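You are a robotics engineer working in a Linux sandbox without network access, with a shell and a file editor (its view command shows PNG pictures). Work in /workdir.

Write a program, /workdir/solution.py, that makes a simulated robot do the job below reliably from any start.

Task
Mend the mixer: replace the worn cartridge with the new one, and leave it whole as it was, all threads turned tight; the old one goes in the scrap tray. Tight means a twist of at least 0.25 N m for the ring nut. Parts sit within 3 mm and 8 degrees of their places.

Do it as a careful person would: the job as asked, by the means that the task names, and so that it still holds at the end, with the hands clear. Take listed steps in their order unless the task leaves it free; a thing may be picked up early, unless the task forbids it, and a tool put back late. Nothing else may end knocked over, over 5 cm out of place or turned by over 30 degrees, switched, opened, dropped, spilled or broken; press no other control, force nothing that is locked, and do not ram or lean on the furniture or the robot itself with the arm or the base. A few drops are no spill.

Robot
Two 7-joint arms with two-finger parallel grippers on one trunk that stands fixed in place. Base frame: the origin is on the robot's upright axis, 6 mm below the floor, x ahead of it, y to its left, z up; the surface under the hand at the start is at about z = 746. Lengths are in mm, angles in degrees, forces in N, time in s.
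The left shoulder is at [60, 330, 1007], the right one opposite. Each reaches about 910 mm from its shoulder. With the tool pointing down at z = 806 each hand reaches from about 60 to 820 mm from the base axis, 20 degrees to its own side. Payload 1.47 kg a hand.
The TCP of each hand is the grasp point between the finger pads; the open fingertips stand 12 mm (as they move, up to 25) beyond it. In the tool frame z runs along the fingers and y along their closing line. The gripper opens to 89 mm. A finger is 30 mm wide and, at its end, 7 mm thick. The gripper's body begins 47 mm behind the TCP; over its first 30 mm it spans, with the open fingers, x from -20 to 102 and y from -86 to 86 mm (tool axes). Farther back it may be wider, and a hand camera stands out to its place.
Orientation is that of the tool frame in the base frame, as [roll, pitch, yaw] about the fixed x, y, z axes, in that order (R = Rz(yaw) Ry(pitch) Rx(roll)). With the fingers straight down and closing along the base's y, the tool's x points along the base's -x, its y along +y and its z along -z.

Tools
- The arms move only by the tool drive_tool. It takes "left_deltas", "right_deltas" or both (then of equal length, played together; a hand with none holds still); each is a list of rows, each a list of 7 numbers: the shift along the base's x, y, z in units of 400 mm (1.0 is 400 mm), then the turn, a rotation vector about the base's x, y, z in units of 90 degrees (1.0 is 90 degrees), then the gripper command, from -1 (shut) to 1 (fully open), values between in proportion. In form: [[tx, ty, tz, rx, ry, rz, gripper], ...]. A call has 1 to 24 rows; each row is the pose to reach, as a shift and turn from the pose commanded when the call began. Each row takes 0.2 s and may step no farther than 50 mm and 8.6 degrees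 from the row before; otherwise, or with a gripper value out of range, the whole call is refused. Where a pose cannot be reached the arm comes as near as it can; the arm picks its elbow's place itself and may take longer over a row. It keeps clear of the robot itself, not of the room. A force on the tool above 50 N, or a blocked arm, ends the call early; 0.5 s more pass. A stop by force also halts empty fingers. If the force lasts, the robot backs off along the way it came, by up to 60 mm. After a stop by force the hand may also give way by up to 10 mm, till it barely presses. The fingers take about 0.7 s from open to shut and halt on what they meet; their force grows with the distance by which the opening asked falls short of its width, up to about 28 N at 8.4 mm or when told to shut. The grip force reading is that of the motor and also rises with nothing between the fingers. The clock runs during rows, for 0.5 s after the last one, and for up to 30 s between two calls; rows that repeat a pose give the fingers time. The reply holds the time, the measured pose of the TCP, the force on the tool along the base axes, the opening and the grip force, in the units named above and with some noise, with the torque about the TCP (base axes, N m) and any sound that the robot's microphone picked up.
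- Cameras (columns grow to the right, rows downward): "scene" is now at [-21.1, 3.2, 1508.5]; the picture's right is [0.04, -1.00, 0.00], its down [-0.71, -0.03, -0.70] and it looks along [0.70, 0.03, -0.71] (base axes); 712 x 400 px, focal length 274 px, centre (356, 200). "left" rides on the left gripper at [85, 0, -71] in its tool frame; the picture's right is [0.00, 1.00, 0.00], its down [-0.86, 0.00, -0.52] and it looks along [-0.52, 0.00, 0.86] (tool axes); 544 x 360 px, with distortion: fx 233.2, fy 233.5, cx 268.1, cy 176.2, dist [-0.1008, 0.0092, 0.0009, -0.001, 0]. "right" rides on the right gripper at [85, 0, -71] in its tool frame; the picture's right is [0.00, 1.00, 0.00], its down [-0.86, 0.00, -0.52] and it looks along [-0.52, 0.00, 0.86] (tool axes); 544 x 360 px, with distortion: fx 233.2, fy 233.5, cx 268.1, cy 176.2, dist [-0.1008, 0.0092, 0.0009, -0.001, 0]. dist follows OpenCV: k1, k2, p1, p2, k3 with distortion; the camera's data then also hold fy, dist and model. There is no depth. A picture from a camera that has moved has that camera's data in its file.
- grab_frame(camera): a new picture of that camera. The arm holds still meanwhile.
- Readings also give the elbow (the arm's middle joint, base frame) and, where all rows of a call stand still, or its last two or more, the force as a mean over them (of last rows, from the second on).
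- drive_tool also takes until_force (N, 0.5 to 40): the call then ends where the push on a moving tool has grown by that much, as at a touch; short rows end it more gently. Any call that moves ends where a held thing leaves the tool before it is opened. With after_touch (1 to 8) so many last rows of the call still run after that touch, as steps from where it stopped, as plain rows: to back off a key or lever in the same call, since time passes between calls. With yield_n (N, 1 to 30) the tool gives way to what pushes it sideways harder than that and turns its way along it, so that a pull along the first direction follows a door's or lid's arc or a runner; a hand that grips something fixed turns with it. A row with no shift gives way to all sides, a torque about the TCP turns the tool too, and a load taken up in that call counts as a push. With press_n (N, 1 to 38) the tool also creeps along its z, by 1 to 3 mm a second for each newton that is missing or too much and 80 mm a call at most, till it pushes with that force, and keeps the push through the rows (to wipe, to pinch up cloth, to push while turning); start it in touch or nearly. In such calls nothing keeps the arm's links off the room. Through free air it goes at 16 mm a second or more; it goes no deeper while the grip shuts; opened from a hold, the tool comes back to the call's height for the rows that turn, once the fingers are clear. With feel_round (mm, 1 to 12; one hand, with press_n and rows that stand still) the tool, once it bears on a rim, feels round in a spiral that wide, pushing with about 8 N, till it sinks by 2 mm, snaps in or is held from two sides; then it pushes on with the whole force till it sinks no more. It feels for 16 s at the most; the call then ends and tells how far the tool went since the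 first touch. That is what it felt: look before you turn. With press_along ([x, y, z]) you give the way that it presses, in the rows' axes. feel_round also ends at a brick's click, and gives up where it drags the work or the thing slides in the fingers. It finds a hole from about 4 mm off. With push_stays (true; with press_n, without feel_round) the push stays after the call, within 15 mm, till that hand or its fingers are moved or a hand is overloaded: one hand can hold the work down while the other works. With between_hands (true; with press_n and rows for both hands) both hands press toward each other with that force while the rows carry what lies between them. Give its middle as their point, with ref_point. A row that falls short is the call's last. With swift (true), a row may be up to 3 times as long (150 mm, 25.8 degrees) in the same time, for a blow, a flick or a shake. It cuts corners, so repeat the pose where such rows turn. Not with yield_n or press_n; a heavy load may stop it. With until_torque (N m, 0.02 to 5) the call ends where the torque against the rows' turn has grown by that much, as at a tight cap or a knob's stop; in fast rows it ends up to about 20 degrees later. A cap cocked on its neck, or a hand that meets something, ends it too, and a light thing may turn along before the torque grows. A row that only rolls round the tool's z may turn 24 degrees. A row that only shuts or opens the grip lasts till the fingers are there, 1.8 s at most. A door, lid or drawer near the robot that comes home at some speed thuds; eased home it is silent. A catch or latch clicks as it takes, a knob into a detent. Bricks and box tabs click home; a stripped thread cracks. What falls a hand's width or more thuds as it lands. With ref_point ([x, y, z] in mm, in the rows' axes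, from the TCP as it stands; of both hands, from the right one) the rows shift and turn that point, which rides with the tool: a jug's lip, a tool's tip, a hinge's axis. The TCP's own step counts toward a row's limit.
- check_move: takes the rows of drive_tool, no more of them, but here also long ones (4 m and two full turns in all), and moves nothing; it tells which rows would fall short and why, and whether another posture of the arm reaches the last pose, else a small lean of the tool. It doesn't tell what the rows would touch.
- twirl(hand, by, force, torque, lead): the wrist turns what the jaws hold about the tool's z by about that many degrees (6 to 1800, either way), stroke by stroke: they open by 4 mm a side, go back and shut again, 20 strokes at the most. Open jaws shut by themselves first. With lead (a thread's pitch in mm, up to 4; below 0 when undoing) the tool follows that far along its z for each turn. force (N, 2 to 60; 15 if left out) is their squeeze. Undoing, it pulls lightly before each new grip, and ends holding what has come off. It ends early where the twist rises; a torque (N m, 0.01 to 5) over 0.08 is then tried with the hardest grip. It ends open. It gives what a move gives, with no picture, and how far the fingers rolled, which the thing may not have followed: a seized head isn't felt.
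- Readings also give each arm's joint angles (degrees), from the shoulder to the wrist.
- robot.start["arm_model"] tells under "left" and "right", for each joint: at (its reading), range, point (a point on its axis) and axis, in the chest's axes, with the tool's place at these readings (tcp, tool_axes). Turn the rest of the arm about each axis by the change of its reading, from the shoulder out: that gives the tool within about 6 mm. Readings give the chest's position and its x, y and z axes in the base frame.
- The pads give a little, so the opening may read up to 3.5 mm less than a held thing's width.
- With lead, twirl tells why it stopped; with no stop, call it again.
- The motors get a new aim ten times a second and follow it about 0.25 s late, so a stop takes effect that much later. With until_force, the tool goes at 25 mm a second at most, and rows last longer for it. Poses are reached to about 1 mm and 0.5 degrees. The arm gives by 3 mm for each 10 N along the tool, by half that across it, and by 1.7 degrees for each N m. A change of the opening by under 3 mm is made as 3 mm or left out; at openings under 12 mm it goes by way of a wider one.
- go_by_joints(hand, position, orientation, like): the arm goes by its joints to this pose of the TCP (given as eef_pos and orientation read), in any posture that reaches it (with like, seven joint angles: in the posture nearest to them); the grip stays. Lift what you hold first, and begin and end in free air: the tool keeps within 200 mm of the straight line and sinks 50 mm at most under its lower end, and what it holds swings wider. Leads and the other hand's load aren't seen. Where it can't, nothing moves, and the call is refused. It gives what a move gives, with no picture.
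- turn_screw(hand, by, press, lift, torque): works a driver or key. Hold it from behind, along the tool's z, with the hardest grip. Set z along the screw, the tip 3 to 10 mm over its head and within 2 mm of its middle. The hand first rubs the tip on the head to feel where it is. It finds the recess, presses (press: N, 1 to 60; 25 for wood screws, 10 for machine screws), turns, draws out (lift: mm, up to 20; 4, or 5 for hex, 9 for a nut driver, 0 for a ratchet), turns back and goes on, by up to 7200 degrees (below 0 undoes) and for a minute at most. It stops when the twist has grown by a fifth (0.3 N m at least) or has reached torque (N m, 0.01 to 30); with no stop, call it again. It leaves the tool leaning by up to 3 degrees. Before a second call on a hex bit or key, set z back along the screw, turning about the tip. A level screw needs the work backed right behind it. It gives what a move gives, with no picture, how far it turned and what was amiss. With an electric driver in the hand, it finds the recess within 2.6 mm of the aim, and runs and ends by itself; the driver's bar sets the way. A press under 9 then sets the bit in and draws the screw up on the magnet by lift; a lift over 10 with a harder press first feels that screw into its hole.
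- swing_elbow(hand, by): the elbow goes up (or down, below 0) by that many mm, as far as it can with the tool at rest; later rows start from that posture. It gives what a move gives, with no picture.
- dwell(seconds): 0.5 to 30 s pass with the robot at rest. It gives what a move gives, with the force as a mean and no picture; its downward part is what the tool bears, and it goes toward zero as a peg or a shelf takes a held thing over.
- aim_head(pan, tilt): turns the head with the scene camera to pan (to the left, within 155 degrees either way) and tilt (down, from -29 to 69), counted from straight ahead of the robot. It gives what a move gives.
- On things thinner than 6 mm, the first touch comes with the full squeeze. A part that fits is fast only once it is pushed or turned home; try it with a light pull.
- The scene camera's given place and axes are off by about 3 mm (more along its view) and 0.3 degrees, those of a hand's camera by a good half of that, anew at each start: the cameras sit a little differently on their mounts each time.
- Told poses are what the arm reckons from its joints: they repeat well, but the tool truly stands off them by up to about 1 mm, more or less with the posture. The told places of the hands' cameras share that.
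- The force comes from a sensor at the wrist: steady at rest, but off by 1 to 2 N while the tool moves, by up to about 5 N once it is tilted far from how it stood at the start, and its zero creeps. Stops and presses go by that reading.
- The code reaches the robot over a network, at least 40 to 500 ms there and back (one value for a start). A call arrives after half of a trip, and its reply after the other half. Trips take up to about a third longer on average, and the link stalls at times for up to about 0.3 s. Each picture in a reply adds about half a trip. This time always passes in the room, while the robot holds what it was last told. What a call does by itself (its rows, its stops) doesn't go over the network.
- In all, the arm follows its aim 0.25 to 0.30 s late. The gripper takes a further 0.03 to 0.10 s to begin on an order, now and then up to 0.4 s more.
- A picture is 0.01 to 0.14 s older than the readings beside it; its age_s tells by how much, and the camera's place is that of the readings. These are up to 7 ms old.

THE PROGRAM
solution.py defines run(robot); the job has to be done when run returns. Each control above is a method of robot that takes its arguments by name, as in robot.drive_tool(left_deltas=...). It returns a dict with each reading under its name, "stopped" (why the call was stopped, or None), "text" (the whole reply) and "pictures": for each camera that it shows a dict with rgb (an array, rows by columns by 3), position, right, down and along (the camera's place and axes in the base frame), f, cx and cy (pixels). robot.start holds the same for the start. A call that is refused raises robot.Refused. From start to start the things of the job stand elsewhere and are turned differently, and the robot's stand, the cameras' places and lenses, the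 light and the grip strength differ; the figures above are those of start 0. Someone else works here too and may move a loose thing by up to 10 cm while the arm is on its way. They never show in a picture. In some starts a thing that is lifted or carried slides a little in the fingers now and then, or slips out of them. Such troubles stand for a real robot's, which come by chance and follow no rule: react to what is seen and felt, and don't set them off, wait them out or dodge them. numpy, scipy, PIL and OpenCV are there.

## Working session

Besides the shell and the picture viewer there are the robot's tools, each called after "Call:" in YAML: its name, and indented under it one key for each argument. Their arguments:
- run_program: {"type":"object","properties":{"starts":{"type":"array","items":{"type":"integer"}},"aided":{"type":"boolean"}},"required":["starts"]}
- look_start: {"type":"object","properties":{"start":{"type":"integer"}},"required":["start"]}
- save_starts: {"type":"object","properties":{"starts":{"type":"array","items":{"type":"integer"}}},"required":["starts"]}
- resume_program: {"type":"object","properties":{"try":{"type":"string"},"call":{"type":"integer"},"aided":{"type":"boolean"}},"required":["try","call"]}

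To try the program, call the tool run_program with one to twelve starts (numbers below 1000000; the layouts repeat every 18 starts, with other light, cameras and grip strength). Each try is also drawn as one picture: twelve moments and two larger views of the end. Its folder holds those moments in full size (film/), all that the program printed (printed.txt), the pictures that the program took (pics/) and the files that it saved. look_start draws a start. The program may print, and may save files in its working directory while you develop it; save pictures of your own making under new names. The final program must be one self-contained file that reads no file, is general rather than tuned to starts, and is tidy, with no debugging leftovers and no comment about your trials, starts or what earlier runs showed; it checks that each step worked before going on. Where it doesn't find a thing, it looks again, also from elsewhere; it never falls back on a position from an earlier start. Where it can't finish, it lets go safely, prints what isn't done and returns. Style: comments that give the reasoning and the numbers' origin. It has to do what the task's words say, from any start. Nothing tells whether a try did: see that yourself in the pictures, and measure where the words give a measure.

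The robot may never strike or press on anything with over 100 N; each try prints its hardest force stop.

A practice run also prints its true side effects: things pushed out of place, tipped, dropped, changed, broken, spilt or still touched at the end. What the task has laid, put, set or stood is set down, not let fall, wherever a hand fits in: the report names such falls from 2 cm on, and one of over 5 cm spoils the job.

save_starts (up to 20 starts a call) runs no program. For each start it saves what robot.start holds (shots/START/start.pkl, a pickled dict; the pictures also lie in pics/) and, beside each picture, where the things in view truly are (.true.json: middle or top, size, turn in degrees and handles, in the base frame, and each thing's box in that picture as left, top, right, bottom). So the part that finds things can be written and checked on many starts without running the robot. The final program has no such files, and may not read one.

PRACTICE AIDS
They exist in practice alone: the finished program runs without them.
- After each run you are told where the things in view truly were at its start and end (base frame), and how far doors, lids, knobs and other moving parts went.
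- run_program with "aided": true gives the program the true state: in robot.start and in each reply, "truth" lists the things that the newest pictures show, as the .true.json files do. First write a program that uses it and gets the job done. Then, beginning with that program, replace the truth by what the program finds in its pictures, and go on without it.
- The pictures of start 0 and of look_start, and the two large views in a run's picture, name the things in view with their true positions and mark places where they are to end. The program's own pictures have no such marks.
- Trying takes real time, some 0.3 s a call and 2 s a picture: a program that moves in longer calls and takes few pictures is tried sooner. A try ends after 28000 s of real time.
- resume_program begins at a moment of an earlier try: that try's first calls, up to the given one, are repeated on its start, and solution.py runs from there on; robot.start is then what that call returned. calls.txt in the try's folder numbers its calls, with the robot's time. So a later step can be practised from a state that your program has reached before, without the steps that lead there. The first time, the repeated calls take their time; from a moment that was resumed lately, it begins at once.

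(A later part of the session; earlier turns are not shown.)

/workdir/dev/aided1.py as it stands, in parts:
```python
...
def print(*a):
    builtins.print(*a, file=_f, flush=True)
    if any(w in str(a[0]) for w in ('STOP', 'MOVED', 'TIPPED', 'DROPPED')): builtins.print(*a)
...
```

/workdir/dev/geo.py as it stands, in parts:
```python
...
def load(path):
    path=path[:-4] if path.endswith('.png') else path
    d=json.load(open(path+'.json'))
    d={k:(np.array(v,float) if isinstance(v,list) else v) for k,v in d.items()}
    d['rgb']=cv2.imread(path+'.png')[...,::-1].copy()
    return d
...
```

```bash
cd /workdir; cat src/50_bench.py src/60_plan.py
```

```text
# ------------------------------------------------------------------------------------------- getting about and finding

TALLEST = 70          # of the loose parts, a cartridge: one that someone has moved may stand anywhere
SLIDE = 16            # extra room under a carried part: a cartridge that slides off its neck hangs on by its stem
CAMERA_TILT = 31      # between a hand camera's view and its tool's z


class Bench:
    """Both arms and what they know of the table. The hand nearer to the tap is the fitter."""

    def __init__(self, robot):
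        self.robot, self.table = robot, Table()
        self.hands = [Hand(robot, 'right'), Hand(robot, 'left')]
        self.tap = self.fitter = None
        self.tray = Tray()

    def obstacles(self, hand):
        """The relief, 9 mm wider, since the arm lags and cuts corners."""
        return cv2.dilate(self.table.relief([hand.load]), disc(7))

    def route(self, hand, goal, margin):
        """Poses up, across and down, at 200 mm a second, or half of that with a load."""
        poses = hand.line(hand.pose, goal, 15)
        if not alike(hand.pose, goal, 12, 12):
            relief, points = np.maximum(self.obstacles(hand), TALLEST), hand.points()
            level = max(pose[2, 3] + margin - self.table.clearance(moved(pose, points), relief)
                        for pose in [hand.pose] + poses)
            up, over = (hand.within_reach(raised(end, max(level - end[2, 3], 0))) for end in (hand.pose, goal))
            poses = [pose for start, end in ((hand.pose, up), (up, over), (over, goal))
                     for pose in hand.line(start, end, 20 if hand.load else 40) + [end]]
        return poses + [goal]

    def travel(self, hand, goal, opening=None):
        """Goes to a pose in free air, once the other arm has made way; if that fails, higher up and by way of the rest
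        pose. Empty fingers change their opening only at the goal, since they may start beside something."""
        for other in self.hands:
            if other is not hand and other.is_out() and not other.load:
                self.retire(other)
        for margin in (9 + SLIDE if hand.load else 9, 45, 90):
            free = hand.drive(self.route(hand, goal, margin))
            if free and norm(place_of(hand.pose) - place_of(goal)) < 6 and not hand.twisted():
                break
            self.retire(hand)
        else:
            raise Trouble(f'the {hand.side} hand does not get to {place_of(goal).round()}')
        if opening is not None and not hand.load and abs(hand.width - opening) > 1:
            hand.open_to(opening)

    def retire(self, hand):
        """Takes the hand to its rest pose, where there is room to bring the arm back into its first posture."""
        if not any(hand.drive(self.route(hand, hand.rest, margin)) for margin in (25, 60, 120)):
            raise Trouble(f'the {hand.side} arm is held up: {hand.stopped}')
        if hand.rest_joints is None:
            hand.rest_joints = hand.joints
        elif np.abs(hand.joints - hand.rest_joints).max() > 40:
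            angles = Rotation.from_matrix(hand.rest[:3, :3]).as_euler('xyz', degrees=True)
            hand.note(self.robot.go_by_joints(hand=hand.side, position=place_of(hand.rest).tolist(),
                                              orientation=angles.tolist(), like=hand.rest_joints.tolist()))

    def nearest_hand(self, point):
        """A hand that is out already is preferred, and one that carries something stays at work."""
        return min(self.hands, key=lambda hand: (not hand.load, norm(hand.shoulder - point) - 120 * hand.is_out()))

    def look_down(self, hand, over, height):
        """A picture straight down from over a place, or from as near it as the arm gets (380 to 760 mm from its
        shoulder). The camera then stands 36 mm farther out than the TCP."""
        way = at(over, 0) - at(hand.shoulder, 0)
        place = at(hand.shoulder, self.table.level + height) + way * np.clip(norm(way) - 36, 380, 760) / norm(way)
        self.travel(hand, hand.within_reach(tool_pose(place, bearing(way), CAMERA_TILT)), WIDE)
        return hand.look()

    def look_close(self, hand, point, side):
        """A slanting picture of a point from 160 mm off, or from higher up where something is in the way."""
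        back = frame((-20, 0, -75))
        axes = hand.within_reach(tool_pose(point, bearing(point - hand.shoulder) + side) @ back)[:3, :3]
        tool = frame(point, axes) @ back
        room = self.table.clearance(moved(tool, hand.points(WIDE)), self.obstacles(hand))
        self.travel(hand, hand.within_reach(raised(tool, max(15 - room, 0))), WIDE)
        return hand.look()

    def survey(self):
        """Charts the table from above the card's top, with three pictures for each half of the arms' reach, and three
        more if they don't show the tap. Gives the tap's scale and the pictures."""
        views = []
        for stations in (((520, 330), (740, 300), (660, 60)), ((450, 120), (620, 480), (800, 150))):
            views += [self.look_down(hand, (x, hand.sign * y), 315) for hand in self.hands for x, y in stations]
            self.table.chart(views)
            scale = self.measure_tap(views)
            if scale:
                self.table.chart(views)                                    # anew, with the table's true height
                self.table.enter(self.tap)
                return scale, views
        raise Trouble('the tap is not to be seen')

    def measure_tap(self, views):
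        """Only the real tap, and none of its drawings on the card, matches in all views at once. Three close pictures
        from all round then give its place, its scale and the table's height. Gives the scale, or None."""
        def fit(pose, views):
            return whole.fit(pose, views, [slide(10 * UP), grow(0.06, place_of(pose))], (7, 6, 5, *REACHES))

        whole = Thing('tap', WHOLE_TAP, SLATE, (48, 4), range(0, 360, 6))
        for view in reversed(views):
            pose, _ = whole.search([view], self.table.top(100), whole.rests())
            if pose is not None:
                pose, match = fit(fit(pose, [view])[0], views + [view])
                if match > SURE:
                    break
        else:
            return None
        self.fitter = hand = min(self.hands, key=lambda hand: apart(pose, frame(hand.shoulder)))
        away = bearing(place_of(pose) - hand.shoulder)
        place = moved(standing(moved(pose, 168 * UP), away), -20 * X)      # the fingertips 15 mm over the lever
        close = []
        for side in (-120, 120, 0):
            self.travel(hand, hand.within_reach(tool_pose(place, away + side)))
            close.append(hand.look())
        pose, match = fit(pose, close)
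        if match < FOUND:
            return None
        scale, self.table.level = pose[2, 2:]
        self.tap = Thing('tap', TAP, SLATE, (48, 4), (), scale)
        self.tap.pose = standing(place_of(pose), heading_of(pose))
        return scale

    def sightings(self, thing, views, places):
        """Poses and their matches, the best first.
        It may be raised or propped up on something if that matches clearly better, but not sunk into the table."""
        finds = []
        for guess in thing.guesses(views, places):
            ways, fits = [slide(3 * UP), swing(3 * X, place_of(guess)), swing(3 * Y, place_of(guess))], []
            for count, trust in ((0, 1), (1, 0.95), (3, 0.85)):            # more freedom always matches a little better
                pose, match = thing.fit(guess, views, ways[:count])
                sunk = thing.heights(pose).min() < self.table.level - 4
                fits.append((0 if sunk else trust * match, pose, match))
            finds.append(max(fits, key=lambda fit: fit[0])[1:])
        return sorted((find for find in finds if find[1] > CONFIRMED), key=lambda find: -find[1])

    def confirm(self, thing, pose, sides):
        """Looks closely at a sighting, which also shows what face is up. Likenesses on the card or on the tap's body
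        don't match from both sides."""
        middle = moved(pose, thing.shape.points).mean(0)
        hand = self.nearest_hand(middle)
        views = [self.look_close(hand, middle, side) for side in sides]
        places = self.table.top()
        for pose, match in self.sightings(thing, views, places[norm((places - middle)[:, :2], axis=1) < 55]):
            worst = min(thing.fit(pose, [view], reaches=REACHES[-2:])[1] for view in views)
            if match > (FOUND + CONFIRMED) / 2 and worst > (CONFIRMED + LIKELY) / 2:
                thing.pose = pose
                return True
        return False

    def find(self, thing):
        """Looks for a thing that isn't where it was: over that place, then a picture's width farther round it, and so
        on. Pictures come in pairs, 130 mm apart, to see round what stands in the way."""
        middle, thing.strayed = place_of(self.tap.pose if thing.pose is None else thing.pose), True
        places = self.table.top() if thing.pose is None else self.table.top(12)
        stations = ((-40, 0), (-170, 0), (-130, 260), (-130, -260), (60, 260), (60, -260), (-130, -560), (-130, 560),
                    (0, 0))
        for station, sides in zip(stations, itertools.cycle([(-100, 100), (150, 40), (-150, -40)])):
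            over = at(np.clip(middle[:2] + station, (400, -480), (800, 480)), middle[2])
            hand = self.nearest_hand(over)
            views = [self.look_down(hand, over + side * 65 * Y, 190) for side in SIDES]
            poses = [pose for pose, _ in self.sightings(thing, views, places)]
            elsewhere = [pose for pose in poses if apart(pose, poses[0]) > TALLEST]
            if any(self.confirm(thing, pose, sides) for pose in poses[:1] + elsewhere[:1]):
                return
        raise Trouble(f'the {thing.name} is not to be found')

    def check(self, thing, view, least=CONFIRMED):
        """Corrects a thing's pose from one picture. False if it is not within 30 mm of where it was thought to be."""
        rests = thing.rests() if tilt_of(thing.pose) < 3 else [frame(axes=thing.pose[:3, :3])]
        places = place_of(thing.pose) + [(x, y, 0) for x in range(-30, 31, 2) for y in range(-30, 31, 2)]
        (pose, match), found = thing.fit(thing.pose, [view]), thing.search([view], places, rests)
        if found[1] > FOUND and thing.shape.score(found[0], [view]) > thing.shape.score(pose, [view]) + 5:
            pose, match = found
        if match > least:
            thing.pose = pose
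        return match > least

    def follow(self, thing, view):
        """Brings a thing's pose up to date, by a search if need be. False if it has moved."""
        before = thing.pose
        if not self.check(thing, view):
            self.find(thing)
        return apart(thing.pose, before) < 12


# ------------------------------------------------------------------------------------------------------------ planning

Move = collections.namedtuple('Move', 'cost hand grip target')
Push = collections.namedtuple('Push', 'cost hand start end')
Peek = collections.namedtuple('Peek', 'cost hand tool')


class Planner(Bench):
    """Chooses hands, grips and places. Costs are counted in degrees of the tool's lean."""

    def holder(self, part):
        return next((hand for hand in self.hands if hand.load is part), None)

    def on_tap(self, pose):
        """Over the tap's bore, and well above its plate."""
        return apart(pose, self.tap.pose) < 20 and pose[2, 3] > self.table.level + 40

    def tap_things(self):
        return [self.tap] + [thing for thing in self.table.things if self.on_tap(thing.pose)]

    def hover(self, part):
        """The part's pose 9 mm over all that is on the tap."""
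        top = max(thing.heights().max() for thing in self.tap_things() if thing is not part)
        return raised(part.home, top + 9 - part.home[2, 3])

    def targets(self, part, goal):
        """Poses for the part at its goal, each with a cost. In the tray it may rest on whichever face is down."""
        if goal == 'tap':
            return [(0, part.home)]
        if goal == 'table':
            return self.free_places(part, [turn(heading_of(part.home) * UP)], [self.fitter])
        face = min((np.eye(4), part.lying, part.upturned), key=lambda face: abs(tilt_of(face) - tilt_of(part.pose)))
        return [(0, raised(self.tray.pose, TRAY_FLOOR) @ turn(heading * UP) @ face) for heading in range(0, 360, 15)]

    def free_places(self, part, rests, hands):
        """For each way of resting, the best place and its cost: with 60 mm all round for the gripper, 360 to 620 mm
        from these hands' shoulders, where an upright tool turns freely, and else near the tap."""
        room = self.table.distance_from(self.table.relief([part]))
        places = self.table.places(room > 35)[::3]
        cost = 0.05 * norm(places - place_of(self.tap.pose), axis=1)
        for hand in hands:
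            reach = norm((places - hand.shoulder)[:, :2], axis=1)
            cost += np.abs(reach - np.clip(reach, 360, 620))
        targets = []
        for rest in rests:
            gaps = room[self.table.index(places[:, None] + moved(rest, part.shape.points[::8]))].min(1)
            costs = cost + np.maximum(60 - gaps, 0) + 0.1 * abs(wrap(heading_of(rest) - heading_of(rests[0])))
            targets.append((costs.min(), frame(places[costs.argmin()]) @ rest))
        return targets

    def shared_places(self, part, like):
        """Free places that both hands reach, for the part tilted as in the pose `like` and turned any way."""
        rest = raised(frame(axes=like[:3, :3]), -(part.shape.points @ like[2, :3]).min())
        return self.free_places(part, [turn(more * UP) @ rest for more in range(0, 360, 30)], self.hands)

    def reliefs(self, part, at_tap=False):
        """What is in the way of a hand that takes the part, and the same with 12 mm to spare."""
        relief = self.table.relief([part] + (self.tap_things() if at_tap else []))
        return relief, cv2.dilate(relief, disc(9))

    def effort(self, hand, tool, opening, reliefs, rise=60):
        """How awkward a pose is; infinite if the hand can't take it and rise from it. The lean is bounded by the camera
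        and the wrist coming down to the table, the roll by the last joint's 175 degrees. A wrist that is nearly
        straight, or bent to the far side, flips over."""
        lean = math.degrees(math.atan2(tool[2, 0], -tool[2, 2]))
        if abs(tool[2, 1]) > math.sin(math.radians(20)) or not -48 < lean < 69:
            return math.inf
        wrist, spare = hand.wrist(tool), min(hand.spare_reach(tool), hand.spare_reach(raised(tool, rise)))
        if abs(wrist.roll) > 165 or wrist.bend < 12 or abs(wrist.side) > 110 or spare < 6:
            return math.inf
        points = moved(tool, gripper_points(round(opening)))
        blocked, cramped = (self.table.clearance(points, relief) < -Table.CELL for relief in reliefs)
        if blocked:
            return math.inf
        sight = moved(tool, np.linspace(place_of(hand.told_mount), tip_reach(opening) * UP, 20))
        hidden = self.table.clearance(sight, reliefs[1]) < -Table.CELL
        drawbacks = sum([cramped, hidden, *(alike(tool, miss, 20, 25) for miss in hand.misses)])
        return abs(lean) + 0.08 * abs(wrist.roll) + max(30 - spare, 25 - wrist.bend, 0) + 30 * drawbacks

    def plan(self, part, targets, to_tap=False, grips=None, pose=None):
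        """The hand, grip and target that are easiest at both ends, from where the part is or from a supposed pose.
        None if there are none."""
        def setting(at_tap):
            return part.span, self.reliefs(part, at_tap), self.hover(part)[2, 3] - part.home[2, 3] if at_tap else 60

        holder, pose = (self.holder(part), part.pose) if pose is None else (None, pose)
        from_tap = self.on_tap(pose) and not holder
        hands = [self.fitter] if from_tap or to_tap else self.hands
        start, end = setting(from_tap), setting(to_tap)
        if holder:
            starts = [(0, holder, part.grip)] if holder in hands else []
        else:
            starts = [(cost + self.effort(hand, pose @ grip, *start) + 15 * (hand is not self.fitter), hand, grip)
                      for cost, grip in (part.grips(from_tap, to_tap) if grips is None else grips)
                      if part.clears_ground(grip, pose) for hand in hands]
        best = Move(math.inf, None, None, None)
        for first, hand, grip in sorted(starts, key=lambda option: option[0]):
            for cost, target in targets:
                if first + cost < best.cost:
                    move = Move(first + cost + self.effort(hand, target @ grip, *end), hand, grip, target)
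                    best = move if move.cost < best.cost else best
        return best if best.hand else None

    def plan_passing(self, part, pose):
        return self.plan(part, [(0, pose)], grips=part.passing_grips, pose=pose)

    def peeks(self, ring):
        """Poses with the camera 60 mm from the ring, where its lead-in is 5 pixels wide. The tool leans till the
        fingertips are as far over the table as the camera's housing."""
        top, reliefs = at(place_of(ring.pose), ring.heights().max()), self.reliefs(ring)
        for hand, side in itertools.product(self.hands, range(0, 360, 15)):
            tool = tool_pose(moved(standing(top, side), (36, 0, 48)), side, -28) @ frame(-place_of(hand.told_mount))
            effort = self.effort(hand, tool, WIDE, reliefs)
            if effort < math.inf:
                yield Peek(effort - 15 * hand.is_out(), hand, tool)

    def pushes(self, part):
        """Pushes of 45 mm by the shut fingertips, which begin 5 mm behind the part and low enough not to tip it.
        The cheapest leave it with the most room, and nearer to the robot."""
        reliefs = self.reliefs(part)
        room = self.table.distance_from(reliefs[0] > 12)                   # the tap's plate is no hindrance
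        points, middle = moved(part.pose, part.shape.points), moved(part.pose, 0.4 * part.tall * UP)
        tall = np.ptp(points[:, 2])
        height = points[:, 2].min() + min(0.45 * tall, 9)
        for course, aside in itertools.product(range(0, 360, 15), (0, -10, 10)):
            way, across = turn(course * UP)[:3, :2].T
            now, *later = (self.table.clearance(points + gone * way, reliefs[0]) for gone in (0, 15, 30, 45))
            if min(later) < min(now, -4) - 1.5:                            # it would run into something
                continue
            back = (points[np.abs((points - middle) @ across - aside) < 18] @ way).min()
            gain = room[self.table.index(points + 45 * way)].mean() - 12 * way[0]
            for side, lean in itertools.product(range(0, 360, 30), (0, 12, -12, 28, -28, 45, 60)):
                tool = tool_pose(middle + aside * across, course + side, lean) @ frame(-tip_reach(0) * UP)
                fingers = moved(tool, gripper_points(0))
                low = fingers[:, 2].min()
                front = (fingers[fingers[:, 2] < low + tall] @ way).max()
                start = frame((back - 5 - front) * way + (height - low) * UP) @ tool
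                stops = [frame(gone * way) @ start for gone in (0, 25, 50)]
                for hand in self.hands:
                    effort = max(self.effort(hand, stop, 0, reliefs) for stop in stops)
                    if effort < math.inf:
                        cost = effort + 0.3 * abs(side % 180 - 90) + 2 * abs(aside) - 2 * gain
                        yield Push(cost, hand, start, stops[-1])
```

```bash
cd /workdir; cat src/70_job.py
```

```text
# ------------------------------------------------------------------------------------------------------------- the job

PITCH = 1.5           # of the ring nut's thread
HARDEST = 37          # just over the 35 N that a push fit may take
SEATED = 2.5          # how far over its place a part may be seen; the task allows 3 mm


class Job(Planner):
    """Moves the parts between tap, table and tray."""

    def __init__(self, robot):
        super().__init__(robot)
        self.todo = ['finding the things, and so the whole repair']

    def mend(self):
        scale, views = self.survey()
        lever, dome, ring, nut, worn, new = parts = make_parts(scale)
        for part in parts:
            part.home = raised(self.tap.pose, part.seat)
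        for part in (lever, dome, ring, nut, worn):
            part.pose = part.home
            self.table.enter(part)
        for thing in (self.tray, new):
            sightings = self.sightings(thing, views, self.table.top())
            thing.pose = next((pose for pose, match in sightings if match > FOUND), None)
            if thing.pose is None:
                self.find(thing)
            self.table.enter(thing)

        steps = [(part, 'table') for part in (lever, dome, ring, nut)] + [(worn, 'tray')]
        steps += [(part, 'tap') for part in (new, nut, ring, dome, lever)]
        self.todo = [f'{part.name} to the {goal}' for part, goal in steps]
        for part, goal in steps:
            self.bring(part, goal)
            del self.todo[0]

        self.todo = ['making sure that the worn cartridge is still in the tray']
        view = self.look_down(self.nearest_hand(place_of(worn.pose)), place_of(worn.pose) - 50 * X, 190)
        for thing in (self.tray, worn):
            self.follow(thing, view)
        if not self.tray.holds(worn):
            self.bring(worn, 'tray')

    def bring(self, part, goal):
        """Keeps at it: a fallen part may need four moves, and may fall again. To park it, any place will do."""
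        for _ in range(20):
            try:
                if self.advance(part, goal):
                    return
            except Lost:
                self.find(part)
            if goal == 'table' and not self.holder(part) and not self.on_tap(part.pose):
                return
        raise Trouble(f'the {part.name} does not get to the {goal}')

    def advance(self, part, goal):
        """Takes the part to its goal if one grip serves at both ends. True once it has been seen to be there."""
        if isinstance(part, StopRing) and part.strayed and not self.on_tap(part.pose):
            self.inspect(part)
        move = self.plan(part, self.targets(part, goal), goal == 'tap')
        if not move:
            if goal == 'tray' and not self.holder(part) and self.tray.holds(part):
                return True
        elif not self.take(part, move):
            return False
        elif goal != 'tap':
            return self.set_down(part, move.hand, move.target, goal == 'tray')
        elif self.slide_on(part, move.hand):
            return self.fasten(part, move.hand)
        self.rearrange(part)
        return False

    def rearrange(self, part):
        """Makes a part easier to take, by the first of these that can be done: standing it where both hands reach,
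        passing it from hand to hand to turn it over, moving it as it lies to where one of those is easiest, and
        pushing it into the open."""
        def onward(pose):
            move = self.plan(part, upright, pose=pose) or self.plan_passing(part, pose)
            return move.cost if move else 500

        upright, held = self.shared_places(part, part.home), self.holder(part)
        move = self.plan(part, upright)
        passing = None if move or held else self.plan_passing(part, part.pose)
        if not move and not passing:
            places = self.shared_places(part, turn(180 * X) @ inv(part.grip) if held else part.pose)
            move = self.plan(part, [(cost + onward(pose), pose) for cost, pose in places])
        if move:
            if self.take(part, move):
                self.set_down(part, move.hand, move.target)
        elif passing:
            if self.take(part, passing):
                self.hand_over(part, passing.hand)
        elif held:
            raise Trouble(f'there is no place to set the {part.name} down')
        else:
            self.push_out(part)

    def take(self, part, move):
        if not move.hand.load:
            tool, way = part.pose @ move.grip, self.take_off if self.on_tap(part.pose) else self.pick_up
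            if not way(part, move.hand, move.grip):
                move.hand.misses.append(tool)
        return move.hand.load is part

    def grasp(self, part, hand):
        """Shuts the fingers; their opening tells whether they have the part by its wall (the pads give a little)."""
        hand.idle_force = hand.force
        hand.open_to(0)
        if not part.width - 2.5 < hand.width < 2 * part.radius + 3.5:
            hand.open_to(part.span)
            return False
        held = inv(hand.pose) @ part.pose                                  # the pads push it to the middle
        part.grip, hand.load = inv(frame(-held[1, 3] * Y) @ held), part
        return True

    def regard(self, part, view):
        """Finds how the part sits in the fingers now: it may have slid as far as the pads reach, and tipped or spun by
        20 degrees. The grip as it was is kept unless another matches clearly better. False if nothing matches."""
        pose, (ahead, across, along) = view.tool @ inv(part.grip), view.tool[:3, :3].T
        middle = moved(pose, (part.band + 5) * UP)
        keyed = len(part.headings) > 1 and tilt_of(part.grip) > 100        # from the foot, fingers may hide its spin
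        shifts = np.array([a * ahead + b * along for a in range(-10, 11) for b in range(-12, 25)])
        guesses = []
        for tip, spin in itertools.product(range(-20, 21, 5), range(-18, 19, 3) if keyed else [0]):
            turned = turn(tip * across, middle) @ pose @ turn(spin * UP)
            scores = part.shape.scores(turned, [view], shifts)
            guesses.append((scores.max(), frame(shifts[scores.argmax()]) @ turned))
        guesses.sort(key=lambda guess: -guess[0])
        few = [slide(ahead), slide(0.3 * across)] + ([swing(4 * pose[:3, 2], middle)] if keyed else [])
        kept, match = part.shape.fit(pose, [view], few, (2, 1.5, 1.5))
        slid, better = max((part.shape.fit(guess, [view], few + [slide(2 * along), swing(4 * across, middle)])
                            for _, guess in guesses[:4]), key=lambda find: find[1])
        part.grip = inv(slid if better > match + 0.08 else kept) @ view.tool
        return max(match, better) > LIKELY

    # At the table

    def pick_up(self, part, hand, grip):
        """It is looked at from 25 mm above and again between the fingers, since someone may move it at any time.
        The two pictures together also give its height. If it is off by more than the fingers' room, the caller plans
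        anew."""
        planned = part.pose
        rise = part.heights().max() + 25 - moved(planned @ grip, gripper_points(round(part.span)))[:, 2].min()
        self.travel(hand, hand.within_reach(raised(planned @ grip, rise)), part.span)
        views = [hand.look()]
        known = self.check(part, views[0], LIKELY)
        if known and alike(part.pose, planned, 6, 10):
            planned = part.pose
            clear = hand.settle(hand.within_reach(raised(planned @ grip, rise - 15)), 1.0) and not hand.sink(rise - 18)
            views.append(hand.look())
            known = clear and self.check(part, views[1])
            part.pose = part.fit(part.pose, views, [slide(UP)])[0]
            if known and alike(part.pose, planned, 4, 10):
                known = hand.settle(part.pose @ grip) and self.grasp(part, hand)
        if not known:
            self.find(part)
        return hand.load is part

    def set_down(self, part, hand, target, in_tray=False):
        """Lowers the part till it bears, lets go and looks that it stands there."""
        rise = 9 + SLIDE + (TRAY_RIM if in_tray else 0)
        self.travel(hand, raised(target @ part.grip, rise))
        view = hand.look()
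        seen = self.regard(part, view)
        if in_tray and not self.follow(self.tray, view):
            return False
        if self.effort(hand, target @ part.grip, part.span, self.reliefs(part)) == math.inf:
            return False                                                   # it has slid so far that the plan is void
        self.travel(hand, raised(target @ part.grip, rise))
        touched = hand.sink(rise, 10)
        pose = hand.pose @ inv(part.grip)
        if seen and (not touched or pose[2, 3] > target[2, 3] + 6):
            if not in_tray:                                                # this is not the bare table after all
                self.table.known[self.table.index(moved(pose, part.shape.points))] = 0
            return False
        part.pose, hand.load = frame(at(place_of(pose), target[2, 3]), target[:3, :3]), None
        hand.open_to(part.span)
        hand.go(raised(hand.pose, 30))
        view = hand.look()
        self.follow(part, view)
        if in_tray:
            self.follow(self.tray, view)
        return not in_tray or self.tray.holds(part)

    def inspect(self, ring):
        """Sees whether a ring that had to be looked for has turned over. If it is not lying flat, or the camera has no
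        room there, it is first laid on a free place."""
        for _ in range(5):
            peek = min(self.peeks(ring), key=lambda peek: peek.cost, default=None)
            if not peek or self.holder(ring) or 8 < tilt_of(ring.pose) < 172:
                self.rearrange(ring)
                continue
            _, hand, tool = peek
            self.travel(hand, raised(tool, 50), WIDE)
            if self.follow(ring, hand.look()) and not hand.sink(50) and ring.read_face(hand.look()):
                break
            hand.misses.append(tool)
        ring.strayed = False

    def hand_over(self, part, giver):
        """The hands meet in front of the chest with their fingers crossed, the part's top toward the taker."""
        def come(hand, pose):
            """The last joint is set with the tool upright, where its angle is known; then the tool swings out."""
            self.travel(hand, plumb(pose))
            hand.go(pose)

        taker = next(hand for hand in self.hands if hand is not giver)
        meeting = frame((430, 0, self.table.level + 190)) @ turn(90 * giver.sign * X)
        tools = [meeting @ turn(spin * UP) @ part.grip for spin in range(0, 360, 10)]
        come(giver, min(tools, key=lambda tool: tool[2, 2] - 0.05 * tool[2, 0]))   # fingers down, or else camera up
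        self.regard(part, giver.look())
        pose = giver.pose @ inv(part.grip)
        tool = max((pose @ grip for grip in part.second_grips(part.grip)), key=lambda tool: tool[0, 0], default=None)
        if tool is not None:
            come(taker, tool @ frame(-150 * UP))
            taker.open_to(part.span + 6)
            taker.settle(tool @ frame(-(part.tall + 10) * UP), 1.0)
            ways = [slide(2 * axis) for axis in (X, Y, UP)]                # the two arms' errors add up
            seen, match = part.shape.fit(pose, [taker.look()], ways, (8, 6, *REACHES))
            part.pose = seen if match > FOUND else pose
            poses = taker.line(taker.pose, part.pose @ inv(pose) @ tool, 4)
            if taker.drive(poses, until_force=TOUCH + 2) and self.grasp(part, taker):
                giver.load = None
                giver.open_to(part.span)
            empty = taker if giver.load else giver
            empty.go(empty.pose @ frame(-60 * UP), step=10)
            empty.go(frame(110 * empty.sign * Y) @ empty.pose)
        for hand in sorted(self.hands, key=lambda hand: hand.load is part):
            hand.go(plumb(hand.pose))

    def push_out(self, part):
        """Slides a part that no grip can get at. 8 N move any of them, and stop the push if it is wedged."""
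        push = min(self.pushes(part), key=lambda push: push.cost, default=None)
        if not push:
            raise Trouble(f'no hand can get at the {part.name}')
        _, hand, start, end = push
        hand.misses.append(start)
        self.travel(hand, raised(start, 60), 0)
        if not hand.sink(60):
            hand.drive(hand.line(hand.pose, end, 3), until_force=8)
        hand.go(frame(place_of(hand.pose) + 0.1 * (place_of(start) - place_of(end)), start[:3, :3]))
        hand.go(raised(hand.pose, 60))
        self.find(part)

    # At the tap

    def take_off(self, part, hand, grip):
        """The open fingers come down by feel from 8 mm over the stem. The part is lifted straight till it is clear."""
        top = max(thing.heights().max() for thing in self.tap_things())
        tool, rise = part.pose @ grip, top + 8 - part.pose[2, 3] - part.band
        self.travel(hand, raised(tool, rise), part.span)
        hand.settle(raised(tool, rise), 1.0)
        if hand.sink(rise - 2) or not hand.settle(tool) or not self.grasp(part, hand):
            self.find(part)
            return False
        if part.fixing == 'thread' and part.pose[2, 3] < part.home[2, 3] + part.laid:
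            self.unscrew(part, hand)
        elif not hand.pull_free(HARDEST):
            raise Trouble(f'the {part.name} does not come off')
        hand.go(hand.within_reach(raised(hand.pose, (self.hover(part) @ part.grip)[2, 3] - hand.pose[2, 3])), step=7)
        return True

    def unscrew(self, nut, hand):
        """The thread is about four turns long; a call may run out of strokes before that."""
        hand.load = None                                                   # the fingers open between strokes
        for _ in range(4):
            hand.twirl(by=-1440, force=30, lead=-PITCH)
            if 'come off' in hand.told:
                hand.opening, hand.load = 0.0, nut
                return
        raise Trouble('the ring nut does not come off')

    def slide_on(self, part, hand):
        """Lowers the part onto the tap, feeling round for the opening if it bears on a rim.
        False if it needs a new grip: it has slid too far in the fingers, or doesn't go on at the third go."""
        hover = self.hover(part)
        for _ in range(3):
            self.travel(hand, hand.within_reach(raised(hover @ part.grip, SLIDE)))
            seen = self.regard(part, hand.look())
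            if not seen or hand.spare_reach(hover @ part.grip) < 3 or not part.leaves_foot_free(part.grip):
                break
            hand.settle(hover @ part.grip)
            hand.idle_force, hand.told = hand.force, ''
            hand.sink(part.gap(hand) - part.laid, part.laid + 4)
            if part.gap(hand) > part.laid:
                hand.drive([hand.pose] * 4, press_n=6, feel_round=3, press_along=[0, 0, -1])
                hand.sink(part.gap(hand) - part.laid, part.laid + 4)
            if part.gap(hand) < part.laid and (part.fixing != 'lug' or self.push_in(part, hand)):
                return True
            hand.pull_free(25)
        return False

    def push_in(self, cartridge, hand):
        """Pushes against the seal's drag, with less than the 22 N at which the pads slide (two of them, 28 N, friction
        0.4). If the lug stands on the collar, 12 mm short of home, it is twisted to and fro till it finds its slot."""
        hand.strain(-1, 15, lambda gone, load: False)
        for twist in (7, -14, 24, -34):
            if cartridge.gap(hand) < 6:
                break
            poses = [turn(angle * UP, place_of(cartridge.home)) @ hand.pose for angle in np.linspace(0, twist, 24)]
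            hand.drive(poses, press_n=9, press_along=[0, 0, -1])
        return cartridge.gap(hand) < SEATED

    def fasten(self, part, hand):
        """Lets go of a part that has slid on and makes it fast. True if it is, and is seen to sit at its height."""
        part.pose, hand.load = raised(part.home, max(part.gap(hand), 0)), None
        hand.open_to(part.span)
        way = {'thread': self.tighten, 'snap': self.press_home}.get(part.fixing)
        fast = not way or way(part, hand)
        return self.seated(part, hand) and fast

    def tighten(self, nut, hand):
        """0.38 N m lies well over the 0.25 asked for, and under the 0.48 at which the pads slip (22 N at the nut's
        radius). Should a weak grip not give that, a little less will do."""
        hand.settle(raised(nut.pose, -PITCH) @ nut.grip_from(heading_of(inv(nut.pose) @ hand.pose), 0, nut.band))
        for torque in (0.38, 0.38, 0.33, 0.29):
            hand.twirl(by=1440, force=20, lead=PITCH, torque=torque)
            if 'torque asked for' in hand.told:
                return True
        return False

    def press_home(self, part, hand):
        """The pads would slide on its wall, so the fingertips press on its top till it is heard to snap.
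        A lean of 3 degrees gives the arm 13 mm more reach up there."""
        hand.go(hand.within_reach(raised(hand.pose, part.tall + 6)))
        hand.open_to(part.pressed_at)
        tool = tool_pose(place_of(part.pose), heading_of(hand.pose), 3)
        hand.settle(raised(tool, part.tall + 5) @ frame(-tip_reach(part.pressed_at) * UP), 0.8)
        hand.idle_force = hand.force
        hand.sink(0, 15)
        snapped = hand.strain(-1, HARDEST, lambda gone, load: 'snap' in hand.told)
        hand.go(hand.within_reach(raised(hand.pose, 8)))
        return snapped

    def seated(self, part, hand):
        """Looks how high the part sits on the tap, since it may have slid in the fingers after it was last seen."""
        hand.open_to(part.span)
        rises = np.arange(-3, 20, 0.25)
        rise = rises[np.argmax(part.shape.scores(part.home, [hand.look()], np.outer(rises, UP)))]
        part.pose = part.home if rise <= SEATED else raised(part.home, rise)
        return rise <= SEATED

    def withdraw(self):
        """Sets down what is still held and takes both hands away."""
        for hand in self.hands:
            with contextlib.suppress(Trouble, Lost, self.robot.Refused):
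                if hand.load:
                    self.rearrange(hand.load)
            with contextlib.suppress(Trouble, self.robot.Refused):
                hand.load = None
                hand.open_to(max(hand.opening, hand.width + 15))
                self.retire(hand)


def run(robot):
    job = Job(robot)
    try:
        job.mend()
    except (Trouble, robot.Refused) as trouble:
        print(f'Stopped: {trouble}. Not done: {"; ".join(job.todo)}.')
    job.withdraw()
```

```bash
cd /workdir/dev; cat reg.py; cat regcmp.py; cat /tmp/bash_jobs.1000/5e938110f301/stdout | tail; ps aux | grep -v grep | grep -E "reg.py|sh " | head
```

```text
"""reg.py MODE OUT : offline regression (MODE check|find|survey)"""
from cover import *
import time
def err(T,P,t):
    pts=T.shape.points; c=moved(P,(pts.min(0)+pts.max(0))/2)
    yaw=abs(wrap(heading_of(P)-t['yaw']+90)) if len(T.headings)>1 and t.get('tilt',0)<20 and T.name!='scrap tray' else 0
    dt=abs(tilt_of(P)-t.get('tilt',0))
    if T.name=='stop ring': dt=min(dt,abs(180-dt))
    return [round(float(x),1) for x in (norm((c-t['centre'])[:2]),dt,yaw)]
mode=sys.argv[1]; out={}
for d in runs(*(sys.argv[3:] or ('029','03','040','042','043','044'))):
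    try: L=session(d); j,T=job_of(d)
    except Exception as ex: continue
    n=collections.Counter()
    if mode=='survey':
        V=[view(x) for x in L[:6]]; j.table.things=[]; j.table.chart(V); j.table.enter(j.tap)
        for name in ('scrap tray','new cartridge'):
            t=next((x for x in (seen_truth(e,name) for e in L[:20]) if x),None); T[name].pose=None; t0=time.process_time()
            S=j.sightings(T[name],V,j.table.top())
            if t: out[f'{os.path.basename(d)} 0 {name} survey']=[(round(m,2),err(T[name],P,t)) for P,m in S[:3]]+[round(time.process_time()-t0)]
        json.dump(out,open(sys.argv[2],'w')); continue
    k=0
    while k<len(L)-1:
        e=L[k]; tag=e['tag'].split('/')[-1]; kind,_,name=tag.partition(' '); k+=1
        if name not in T or name not in e.get('poses',{}): continue
        p=T[name]; p.pose=np.array(e['poses'][name]); key=f'{os.path.basename(d)} {k-1} {name} {kind}'
        if mode=='check' and kind in('pick_up','set_down') and not e['load']:
            t=seen_truth(e,name); n[name]+=1
            if t and n[name]<=(14 if name=='lever' else 3):
                ok=j.check(p,view(e)); out[key]=(bool(ok),err(p,p.pose,t))
        if mode=='find' and kind in('find','confirm') and L[k]['tag']==e['tag']:
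            t=seen_truth(e,name) or seen_truth(L[k],name); V=[view(e),view(L[k])]; k+=1
            if not t or name=='worn cartridge' and d.count('044'): continue
            u=(name,kind,*np.round(np.array(t['centre'])/10)); n[u]+=1
            if n[u]>1: continue
            places=j.table.top(12)
            if kind=='confirm':
                places=j.table.top(); places=places[norm((places-t['centre'])[:,:2],axis=1)<55]
                if not len(places) or norm((place_of(V[0].tool)-t['centre'])[:2])>130: continue
            t0=time.process_time(); S=j.sightings(p,V,places)
            S=S[:1]+[s for s in S if apart(s[0],S[0][0])>70][:1]
            out[key]=[(round(m,2),err(p,P,t)) for P,m in S]+[round(time.process_time()-t0)]
    json.dump(out,open(sys.argv[2],'w'))
print('done',mode,len(out))
import json,sys,collections,numpy as np
mode=sys.argv[1]; A,B=(json.load(open(f'/tmp/{mode}_{x}.json')) for x in (sys.argv[2:] or ('old','new')))
def good(e): return e[0]<8 and e[1]<25 and e[2]<10
def verdict(k,r):
    if mode=='check': return ('ok' if good(r[1]) else 'WRONG') if r[0] else ('miss' if r[1][0]<25 and r[1][1]<20 else 'gone')
    S=r[:-1]
    if k.endswith('find'): return 'none' if not S else 'ok' if S[0][1][0]<45 else 'second' if any(s[1][0]<45 for s in S) else 'WRONG'
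    return 'none' if not S or S[0][0]<0.45 else 'ok' if good(S[0][1]) else 'WRONG'
K=[k for k in A if k in B]
for kind in sorted({k.split()[-1] for k in K}):
    for D in A,B: print(kind,dict(collections.Counter(verdict(k,D[k]) for k in K if k.endswith(kind))), '' if mode=='check' else sum(D[k][-1] for k in K if k.endswith(kind)))
for k in K:
    if verdict(k,B[k]) not in ('ok','gone'): print(k.replace('_start',' '),verdict(k,A[k]),A[k][:1] if mode!='check' else '','->',verdict(k,B[k]),B[k][:2])
agent      691  0.0  0.1   6300  5264 ?        Ss   07:05   0:00 bash /dev/fd/3
agent     8730  0.0  0.0   6300  3504 ?        S    14:46   0:00 bash /dev/fd/3
agent     8731  0.0  0.0   6040  3144 ?        S    14:46   0:00 bash /dev/fd/3
agent     8738  0.0  0.0   6040  2860 ?        S    14:46   0:00 bash /dev/fd/3
agent     8739  0.0  0.0   6040  2860 ?        S    14:46   0:00 bash /dev/fd/3
agent     9381  0.0  0.0   6300  3504 ?        S    15:22   0:00 bash /dev/fd/3
agent     9382  0.0  0.0   6040  2952 ?        S    15:22   0:00 bash /dev/fd/3
```

```bash
cd /workdir/dev; python3 regcmp.py find | tail -60
```

```text
confirm {'ok': 79} 195
confirm {'ok': 79} 177
find {'WRONG': 2, 'ok': 107} 1372
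find {'WRONG': 2, 'ok': 106, 'second': 1} 1447
029 156 9 lever find WRONG [[0.51, [378.6, 90.0, 92.2]]] -> WRONG [[0.51, [378.6, 90.0, 92.3]], [0.43, [635.4, 0.0, 79.7]]]
030 156 37 dome find WRONG [[0.55, [294.6, 0.0, 0.0]]] -> WRONG [[0.53, [232.2, 0.0, 0.0]], 5]
030 158 68 lever find ok [[0.64, [2.1, 3.0, 0.0]]] -> second [[0.65, [431.0, 87.0, 0.0]], [0.64, [2.1, 3.0, 0.0]]]
```

```bash
cd /workdir; cat dev/ed.py | head -30; python3 - <<'E'
import json,collections,numpy as np
B=json.load(open('/tmp/find_new.json'))
by=collections.defaultdict(list)
for k,r in B.items():
    if k.endswith('confirm') and r[:-1]: by[' '.join(k.split()[2:-1])].append(r[0][0])
for n,v in by.items(): print(n,len(v),np.round(np.percentile(v,[0,10,50]),2))
E
cat dev/drops.py; cat dev/hooks.py | head -120
```

```text
import glob
def sub(old, new):
    hits = [f for f in sorted(glob.glob('/workdir/src/*.py')) + ['/workdir/dev/hooks.py'] if old in open(f).read()]
    assert len(hits) == 1 and open(hits[0]).read().count(old) == 1, (hits, old)
    s = open(hits[0]).read().replace(old, new); open(hits[0], 'w').write(s)
def method(name, new, cls=None):
    """replaces a whole method or function"""
    import re
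    for f in sorted(glob.glob('/workdir/src/*.py')):
        s = open(f).read(); k = s.find('class ' + cls) if cls else 0
        if k < 0: continue
        m = re.search(r'^( *)def ' + name + r'\(.*?\n(?:(?:\1 .*)?\n)*', s[k:], re.M)
        if m:
            old = m.group(0).rstrip('\n')
            open(f, 'w').write(s[:k] + s[k:].replace(old, new.strip('\n'), 1)); return
    raise KeyError(name)
worn cartridge 8 [0.52 0.53 0.7 ]
stop ring 25 [0.64 0.81 0.91]
new cartridge 16 [0.65 0.7  0.8 ]
ring nut 7 [0.7  0.72 0.81]
lever 17 [0.45 0.53 0.71]
scrap tray 1 [0.75 0.75 0.75]
dome 5 [0.6  0.63 0.72]

# ================= forced drops (dev only)
import random
random.seed(int(time.time()))
def _drop(self, part, hand, goal):
    kind = DROPS[part.name].pop(0)
    if kind == 'v':      # violent: turned over above its parking place
        P = tool_pose(at(np.clip(place_of(hand.pose), (470, -100, 0), (520, 300, 2000)), self.table.level + 100), -90 * hand.sign)
        self.travel(hand, P); poses = hand.line(P, tool_pose(place_of(P), -90 * hand.sign, random.uniform(45, 90)), 20)
    else:
        got = self.route(hand, goal, 25); poses = got[:len(got) if kind == 'h' else random.randint(min(6, len(got) - 4), len(got) - 3)]
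    hand.drive(poses[:-2]); hand.opening = part.width + 8
    try: hand.drive(poses[-2:] + [poses[-1] @ turn(random.uniform(-7, 7) * Y * (kind != 'h'))])
    except Lost: pass
    part.pose, hand.load = hand.pose @ inv(part.grip), None
    hand.open_to(part.width + 12); log('DROPPED', kind, part.name, _ps(part.pose)); _S['drop'] = 1
    raise Lost
_slide_on, _set_down = Job.slide_on, Job.set_down
def _po(self, part, hand):
    if DROPS.get(part.name): _drop(self, part, hand, hand.within_reach(raised(self.hover(part) @ part.grip, 16)))
    return _slide_on(self, part, hand)
def _sd(self, part, hand, target, in_tray=False):
    if DROPS.get(part.name) and in_tray: _drop(self, part, hand, raised(target @ part.grip, 52))
    return _set_down(self, part, hand, target, in_tray)
Job.slide_on, Job.set_down = _po, _sd
_bring = Job.bring
def _b(self, part, goal):
    order = ['lever', 'dome', 'stop ring', 'ring nut', 'worn cartridge', 'new cartridge']
    if order.index(part.name) > max(order.index(n) for n in DROPS): return
    if not any(DROPS.values()) and not _S.get('more'): raise Trouble('all drops made good')
    while True:
        _S['drop'] = 0
        try: return _bring(self, part, goal)
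        except Trouble as t:
            if not (_S['drop'] and 'does not get to the' in str(t)): raise
Job.bring = _b


# ================= dev hooks (logging only)
import json, time, functools, traceback
np.set_printoptions(suppress=True, precision=1, linewidth=200)
_LOG, _TRUTH, _S = [], {}, dict(t=0, n=0, stack=[], job=None, pic=0)
_F, _J = open('log.txt', 'w'), open('log.joints', 'w')
_NAMES = {'lever': 'tap lever', 'dome': 'dome cover', 'stop ring': 'hot stop ring'}
def log(*a):
    print('%4.0f c%3d p%2d' % (_S['t'], _S['n'], len(_LOG) - 1), ' ' * len(_S['stack']), *a, file=_F, flush=True)
def _ps(P):
    return 'None' if P is None else '%s h%.1f t%.1f' % (place_of(P), heading_of(P), tilt_of(P))
def _err(thing, P):
    t = _TRUTH.get(_NAMES.get(thing.name, thing.name))
    if not t or P is None: return ''
    pts = thing.shape.points; c = moved(P, (pts.min(0) + pts.max(0)) / 2 + (0.7 * UP if thing.name == 'lever' else 0))
    return 'ERR %s yaw %.1f truetilt %s' % (c - t['centre'], wrap(heading_of(P) - t['yaw'] + 90), t.get('tilt'))
def _wrap(cls, name, after=None):
    f = getattr(cls, name)
    @functools.wraps(f)
    def g(self, *a, **k):
        _S['stack'].append(name + ''.join(' ' + x.name for x in a if isinstance(x, Thing))); t0 = time.process_time()
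        if isinstance(self, Bench): _S['job'] = self
        try:
            r = f(self, *a, **k)
        except Exception as e:
            log(_S['stack'].pop(), 'RAISED', repr(e)); raise
        dt = time.process_time() - t0
        tag = _S['stack'].pop()
        log(tag, after(self, r, *a, **k) if after else r, '(%.0fs cpu)' % dt if dt > 4 else '')
        return r
    setattr(cls, name, g)
_note, _look = Hand.note, Hand.look
def _n(self, reply):
    _S['t'] = reply['t']; _S['n'] += 1 if 'arm_model' not in reply else 0
    extra = [l for l in reply['text'].split('\n') if l and not l.startswith(('left_', 'right_', 'chest', 'head', 't:'))]
    extra = [l for l in extra if 'as much as was asked' not in l and 'joints allow' not in l and 'so far' not in l]
    if extra and _S['n']: log('  said:', ' | '.join(extra)[:170])
    _S['gf'] = reply[self.side + '_gripper_force']
    _note(self, reply)
    w = self.wrist(self.pose); print(_S['n'], self.side, *place_of(self.pose).round(), round(180 - tilt_of(self.pose)), '|', *self.joints.round(), '|', *np.round([w.side, w.bend, w.roll * self.sign, self.spare_reach(self.pose)]), file=_J, flush=True)
    if self.joints[3] < 30: log('  ELBOW', self.joints, round(self.spare_reach(self.pose), 1))
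Hand.note = _n
class _Spy:
    def __init__(self, robot): self.robot = robot
    def __getattr__(self, k): return getattr(self.robot, k)
    def grab_frame(self, **k):
        r = self.robot.grab_frame(**k); _S['n'] += 1; _S['truth'] = r.pop('truth', [])
        _TRUTH.clear(); _TRUTH.update({t['name']: t for t in _S['truth']})
        return r
def _l(self):
    v = _look(self); j = _S['job']
    _LOG.append(dict(tag='/'.join(_S['stack'][2:] or _S['stack']), side=self.side, place=place_of(self.pose).tolist(), axes=self.pose[:3, :3].tolist(), width=self.width, truth=_S['truth'], call=_S['n'],
                     load=self.load and self.load.name, grip=self.load and self.load.grip.tolist(), level=j.table.level, scale=_S.get('scale'),
                     poses={t.name: t.pose.tolist() for t in j.table.things if t.pose is not None}))
    return v
Hand.look = _l
def _mv(self, r, part, *a, **k):
    if not r: return None
    g = r.grip
    return '%s cost %.0f side %.0f lean %.0f -> %s' % (r.hand.side, r.cost, heading_of(g), math.degrees(math.atan2(g[2, 0], -g[2, 2])), _ps(r.target))
def _tap(self, r, *a):
    _S['scale'] = r
    return '%s %s true %s' % (r, self.tap and _ps(self.tap.pose), _TRUTH.get('dome cover', {}).get('centre'))
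def _gap(self):
    return ' gap %.1f' % ((self.pose @ inv(self.load.grip))[2, 3] - (self.load.home[2, 3] if apart(self.pose, self.load.home) < 30 else _S['job'].table.level)) if self.load else ''
_reg = Job.regard
def _r(self, part, view):
    _S['old'] = part.grip
    return _reg(self, part, view)
Job.regard = _r
_wrap(Bench, 'survey', lambda *a: ''); _wrap(Bench, 'measure_tap', _tap)
for _k in ('find', 'check'): _wrap(Bench, _k, lambda s, r, t, *a: '%s m%.2f %s %s' % (r, _S.get('match', 0), _ps(t.pose), _err(t, t.pose)))
_tf = Thing.fit
def _f(self, *a, **k):
    r = _tf(self, *a, **k); _S['fits'] = (_S.get('fits', []) + [r])[-1500:]
    return r
Thing.fit = _f
def _setp(self, p):
    self._p = p
    for q, m in _S.get('fits', []):
        if q is p: _S['match'] = m
Thing.pose = property(lambda self: self._p, _setp)
_wrap(Job, 'plan', _mv)
_sc = Shape.scores
def _scs(self, pose, view, shifts):
    r = _sc(self, pose, view, shifts)
    if _S['stack'] and _S['stack'][-1].startswith('seated'):
        k = r.argmax(); log('   rise %.2f score %.0f next %.0f' % (shifts[k, 2], r[k], r[np.abs(shifts[:, 2] - shifts[k, 2]) > 2.5].max()))
    return r
Shape.scores = _scs
_sf = Shape.fit
def _sff(self, *a, **k):
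    r = _sf(self, *a, **k)
    if _S['stack'] and _S['stack'][-1].startswith('hand_over'): log('   hand_over sees', place_of(r[0]) - place_of(a[0]), 'm%.2f' % r[1])
    _S['sm'] = (_S.get('sm', []) + [r[1]])[-5:]
    return r
Shape.fit = _sff
_wrap(Bench, 'sightings', lambda s, r, t, *a: ' '.join('%.2f:%d,%d,%d:t%d' % (m, *place_of(P), tilt_of(P)) for P, m in r[:5]))
_wrap(Bench, 'confirm'); _wrap(StopRing, 'read_face', lambda s, r, v: 'DROPPED-FACE %s m%.2f %s %s' % (r, _S['fits'][-1][1], _ps(s.pose), _err(s, s.pose)))
_wrap(Job, 'regard', lambda s, r, p, v: 'm%.2f d%s rot%s %s' % (max(_S['sm']), place_of(inv(p.grip)) - place_of(inv(_S['old'])), rotvec_of(inv(p.grip) @ _S['old']), _err(p, v.tool @ inv(p.grip))))
_wrap(Job, 'grasp', lambda s, r, p, h: '%s dw %.1f F %s' % (r, h.width - p.width, _S['gf']))
for _k in 'bring advance pick_up set_down take_off unscrew slide_on fasten push_in tighten press_home seated hand_over push_out rearrange inspect'.split():
    if hasattr(Job, _k): _wrap(Job, _k)
_se = Hand.settle
def _sett(self, pose, *a):
    r = _se(self, pose, *a)
    if self.stopped or not r: log('  settle blocked', r, place_of(pose) - place_of(self.pose), self.force - self.idle_force)
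    return r
Hand.settle = _sett
_wrap(Hand, 'sink', lambda s, r, *a: '%s%s' % (r, _gap(s)))
_st = Hand.strain
def _s(self, way, limit, done):
    _S['tr'] = []
    def d(g, l):
        _S['tr'].append((g, l, norm((self.force - self.idle_force)[:2]))); return done(g, l)
    return _st(self, way, limit, d)
Hand.strain = _s
_wrap(Hand, 'strain', lambda s, r, w, *a: '%+d %s n%d gone %.1f peak %.1f side %.1f%s' % (w, r, len(_S['tr']), _S['tr'][-1][0], *np.max(_S['tr'], 0)[1:], _gap(s)))
_run = run
```

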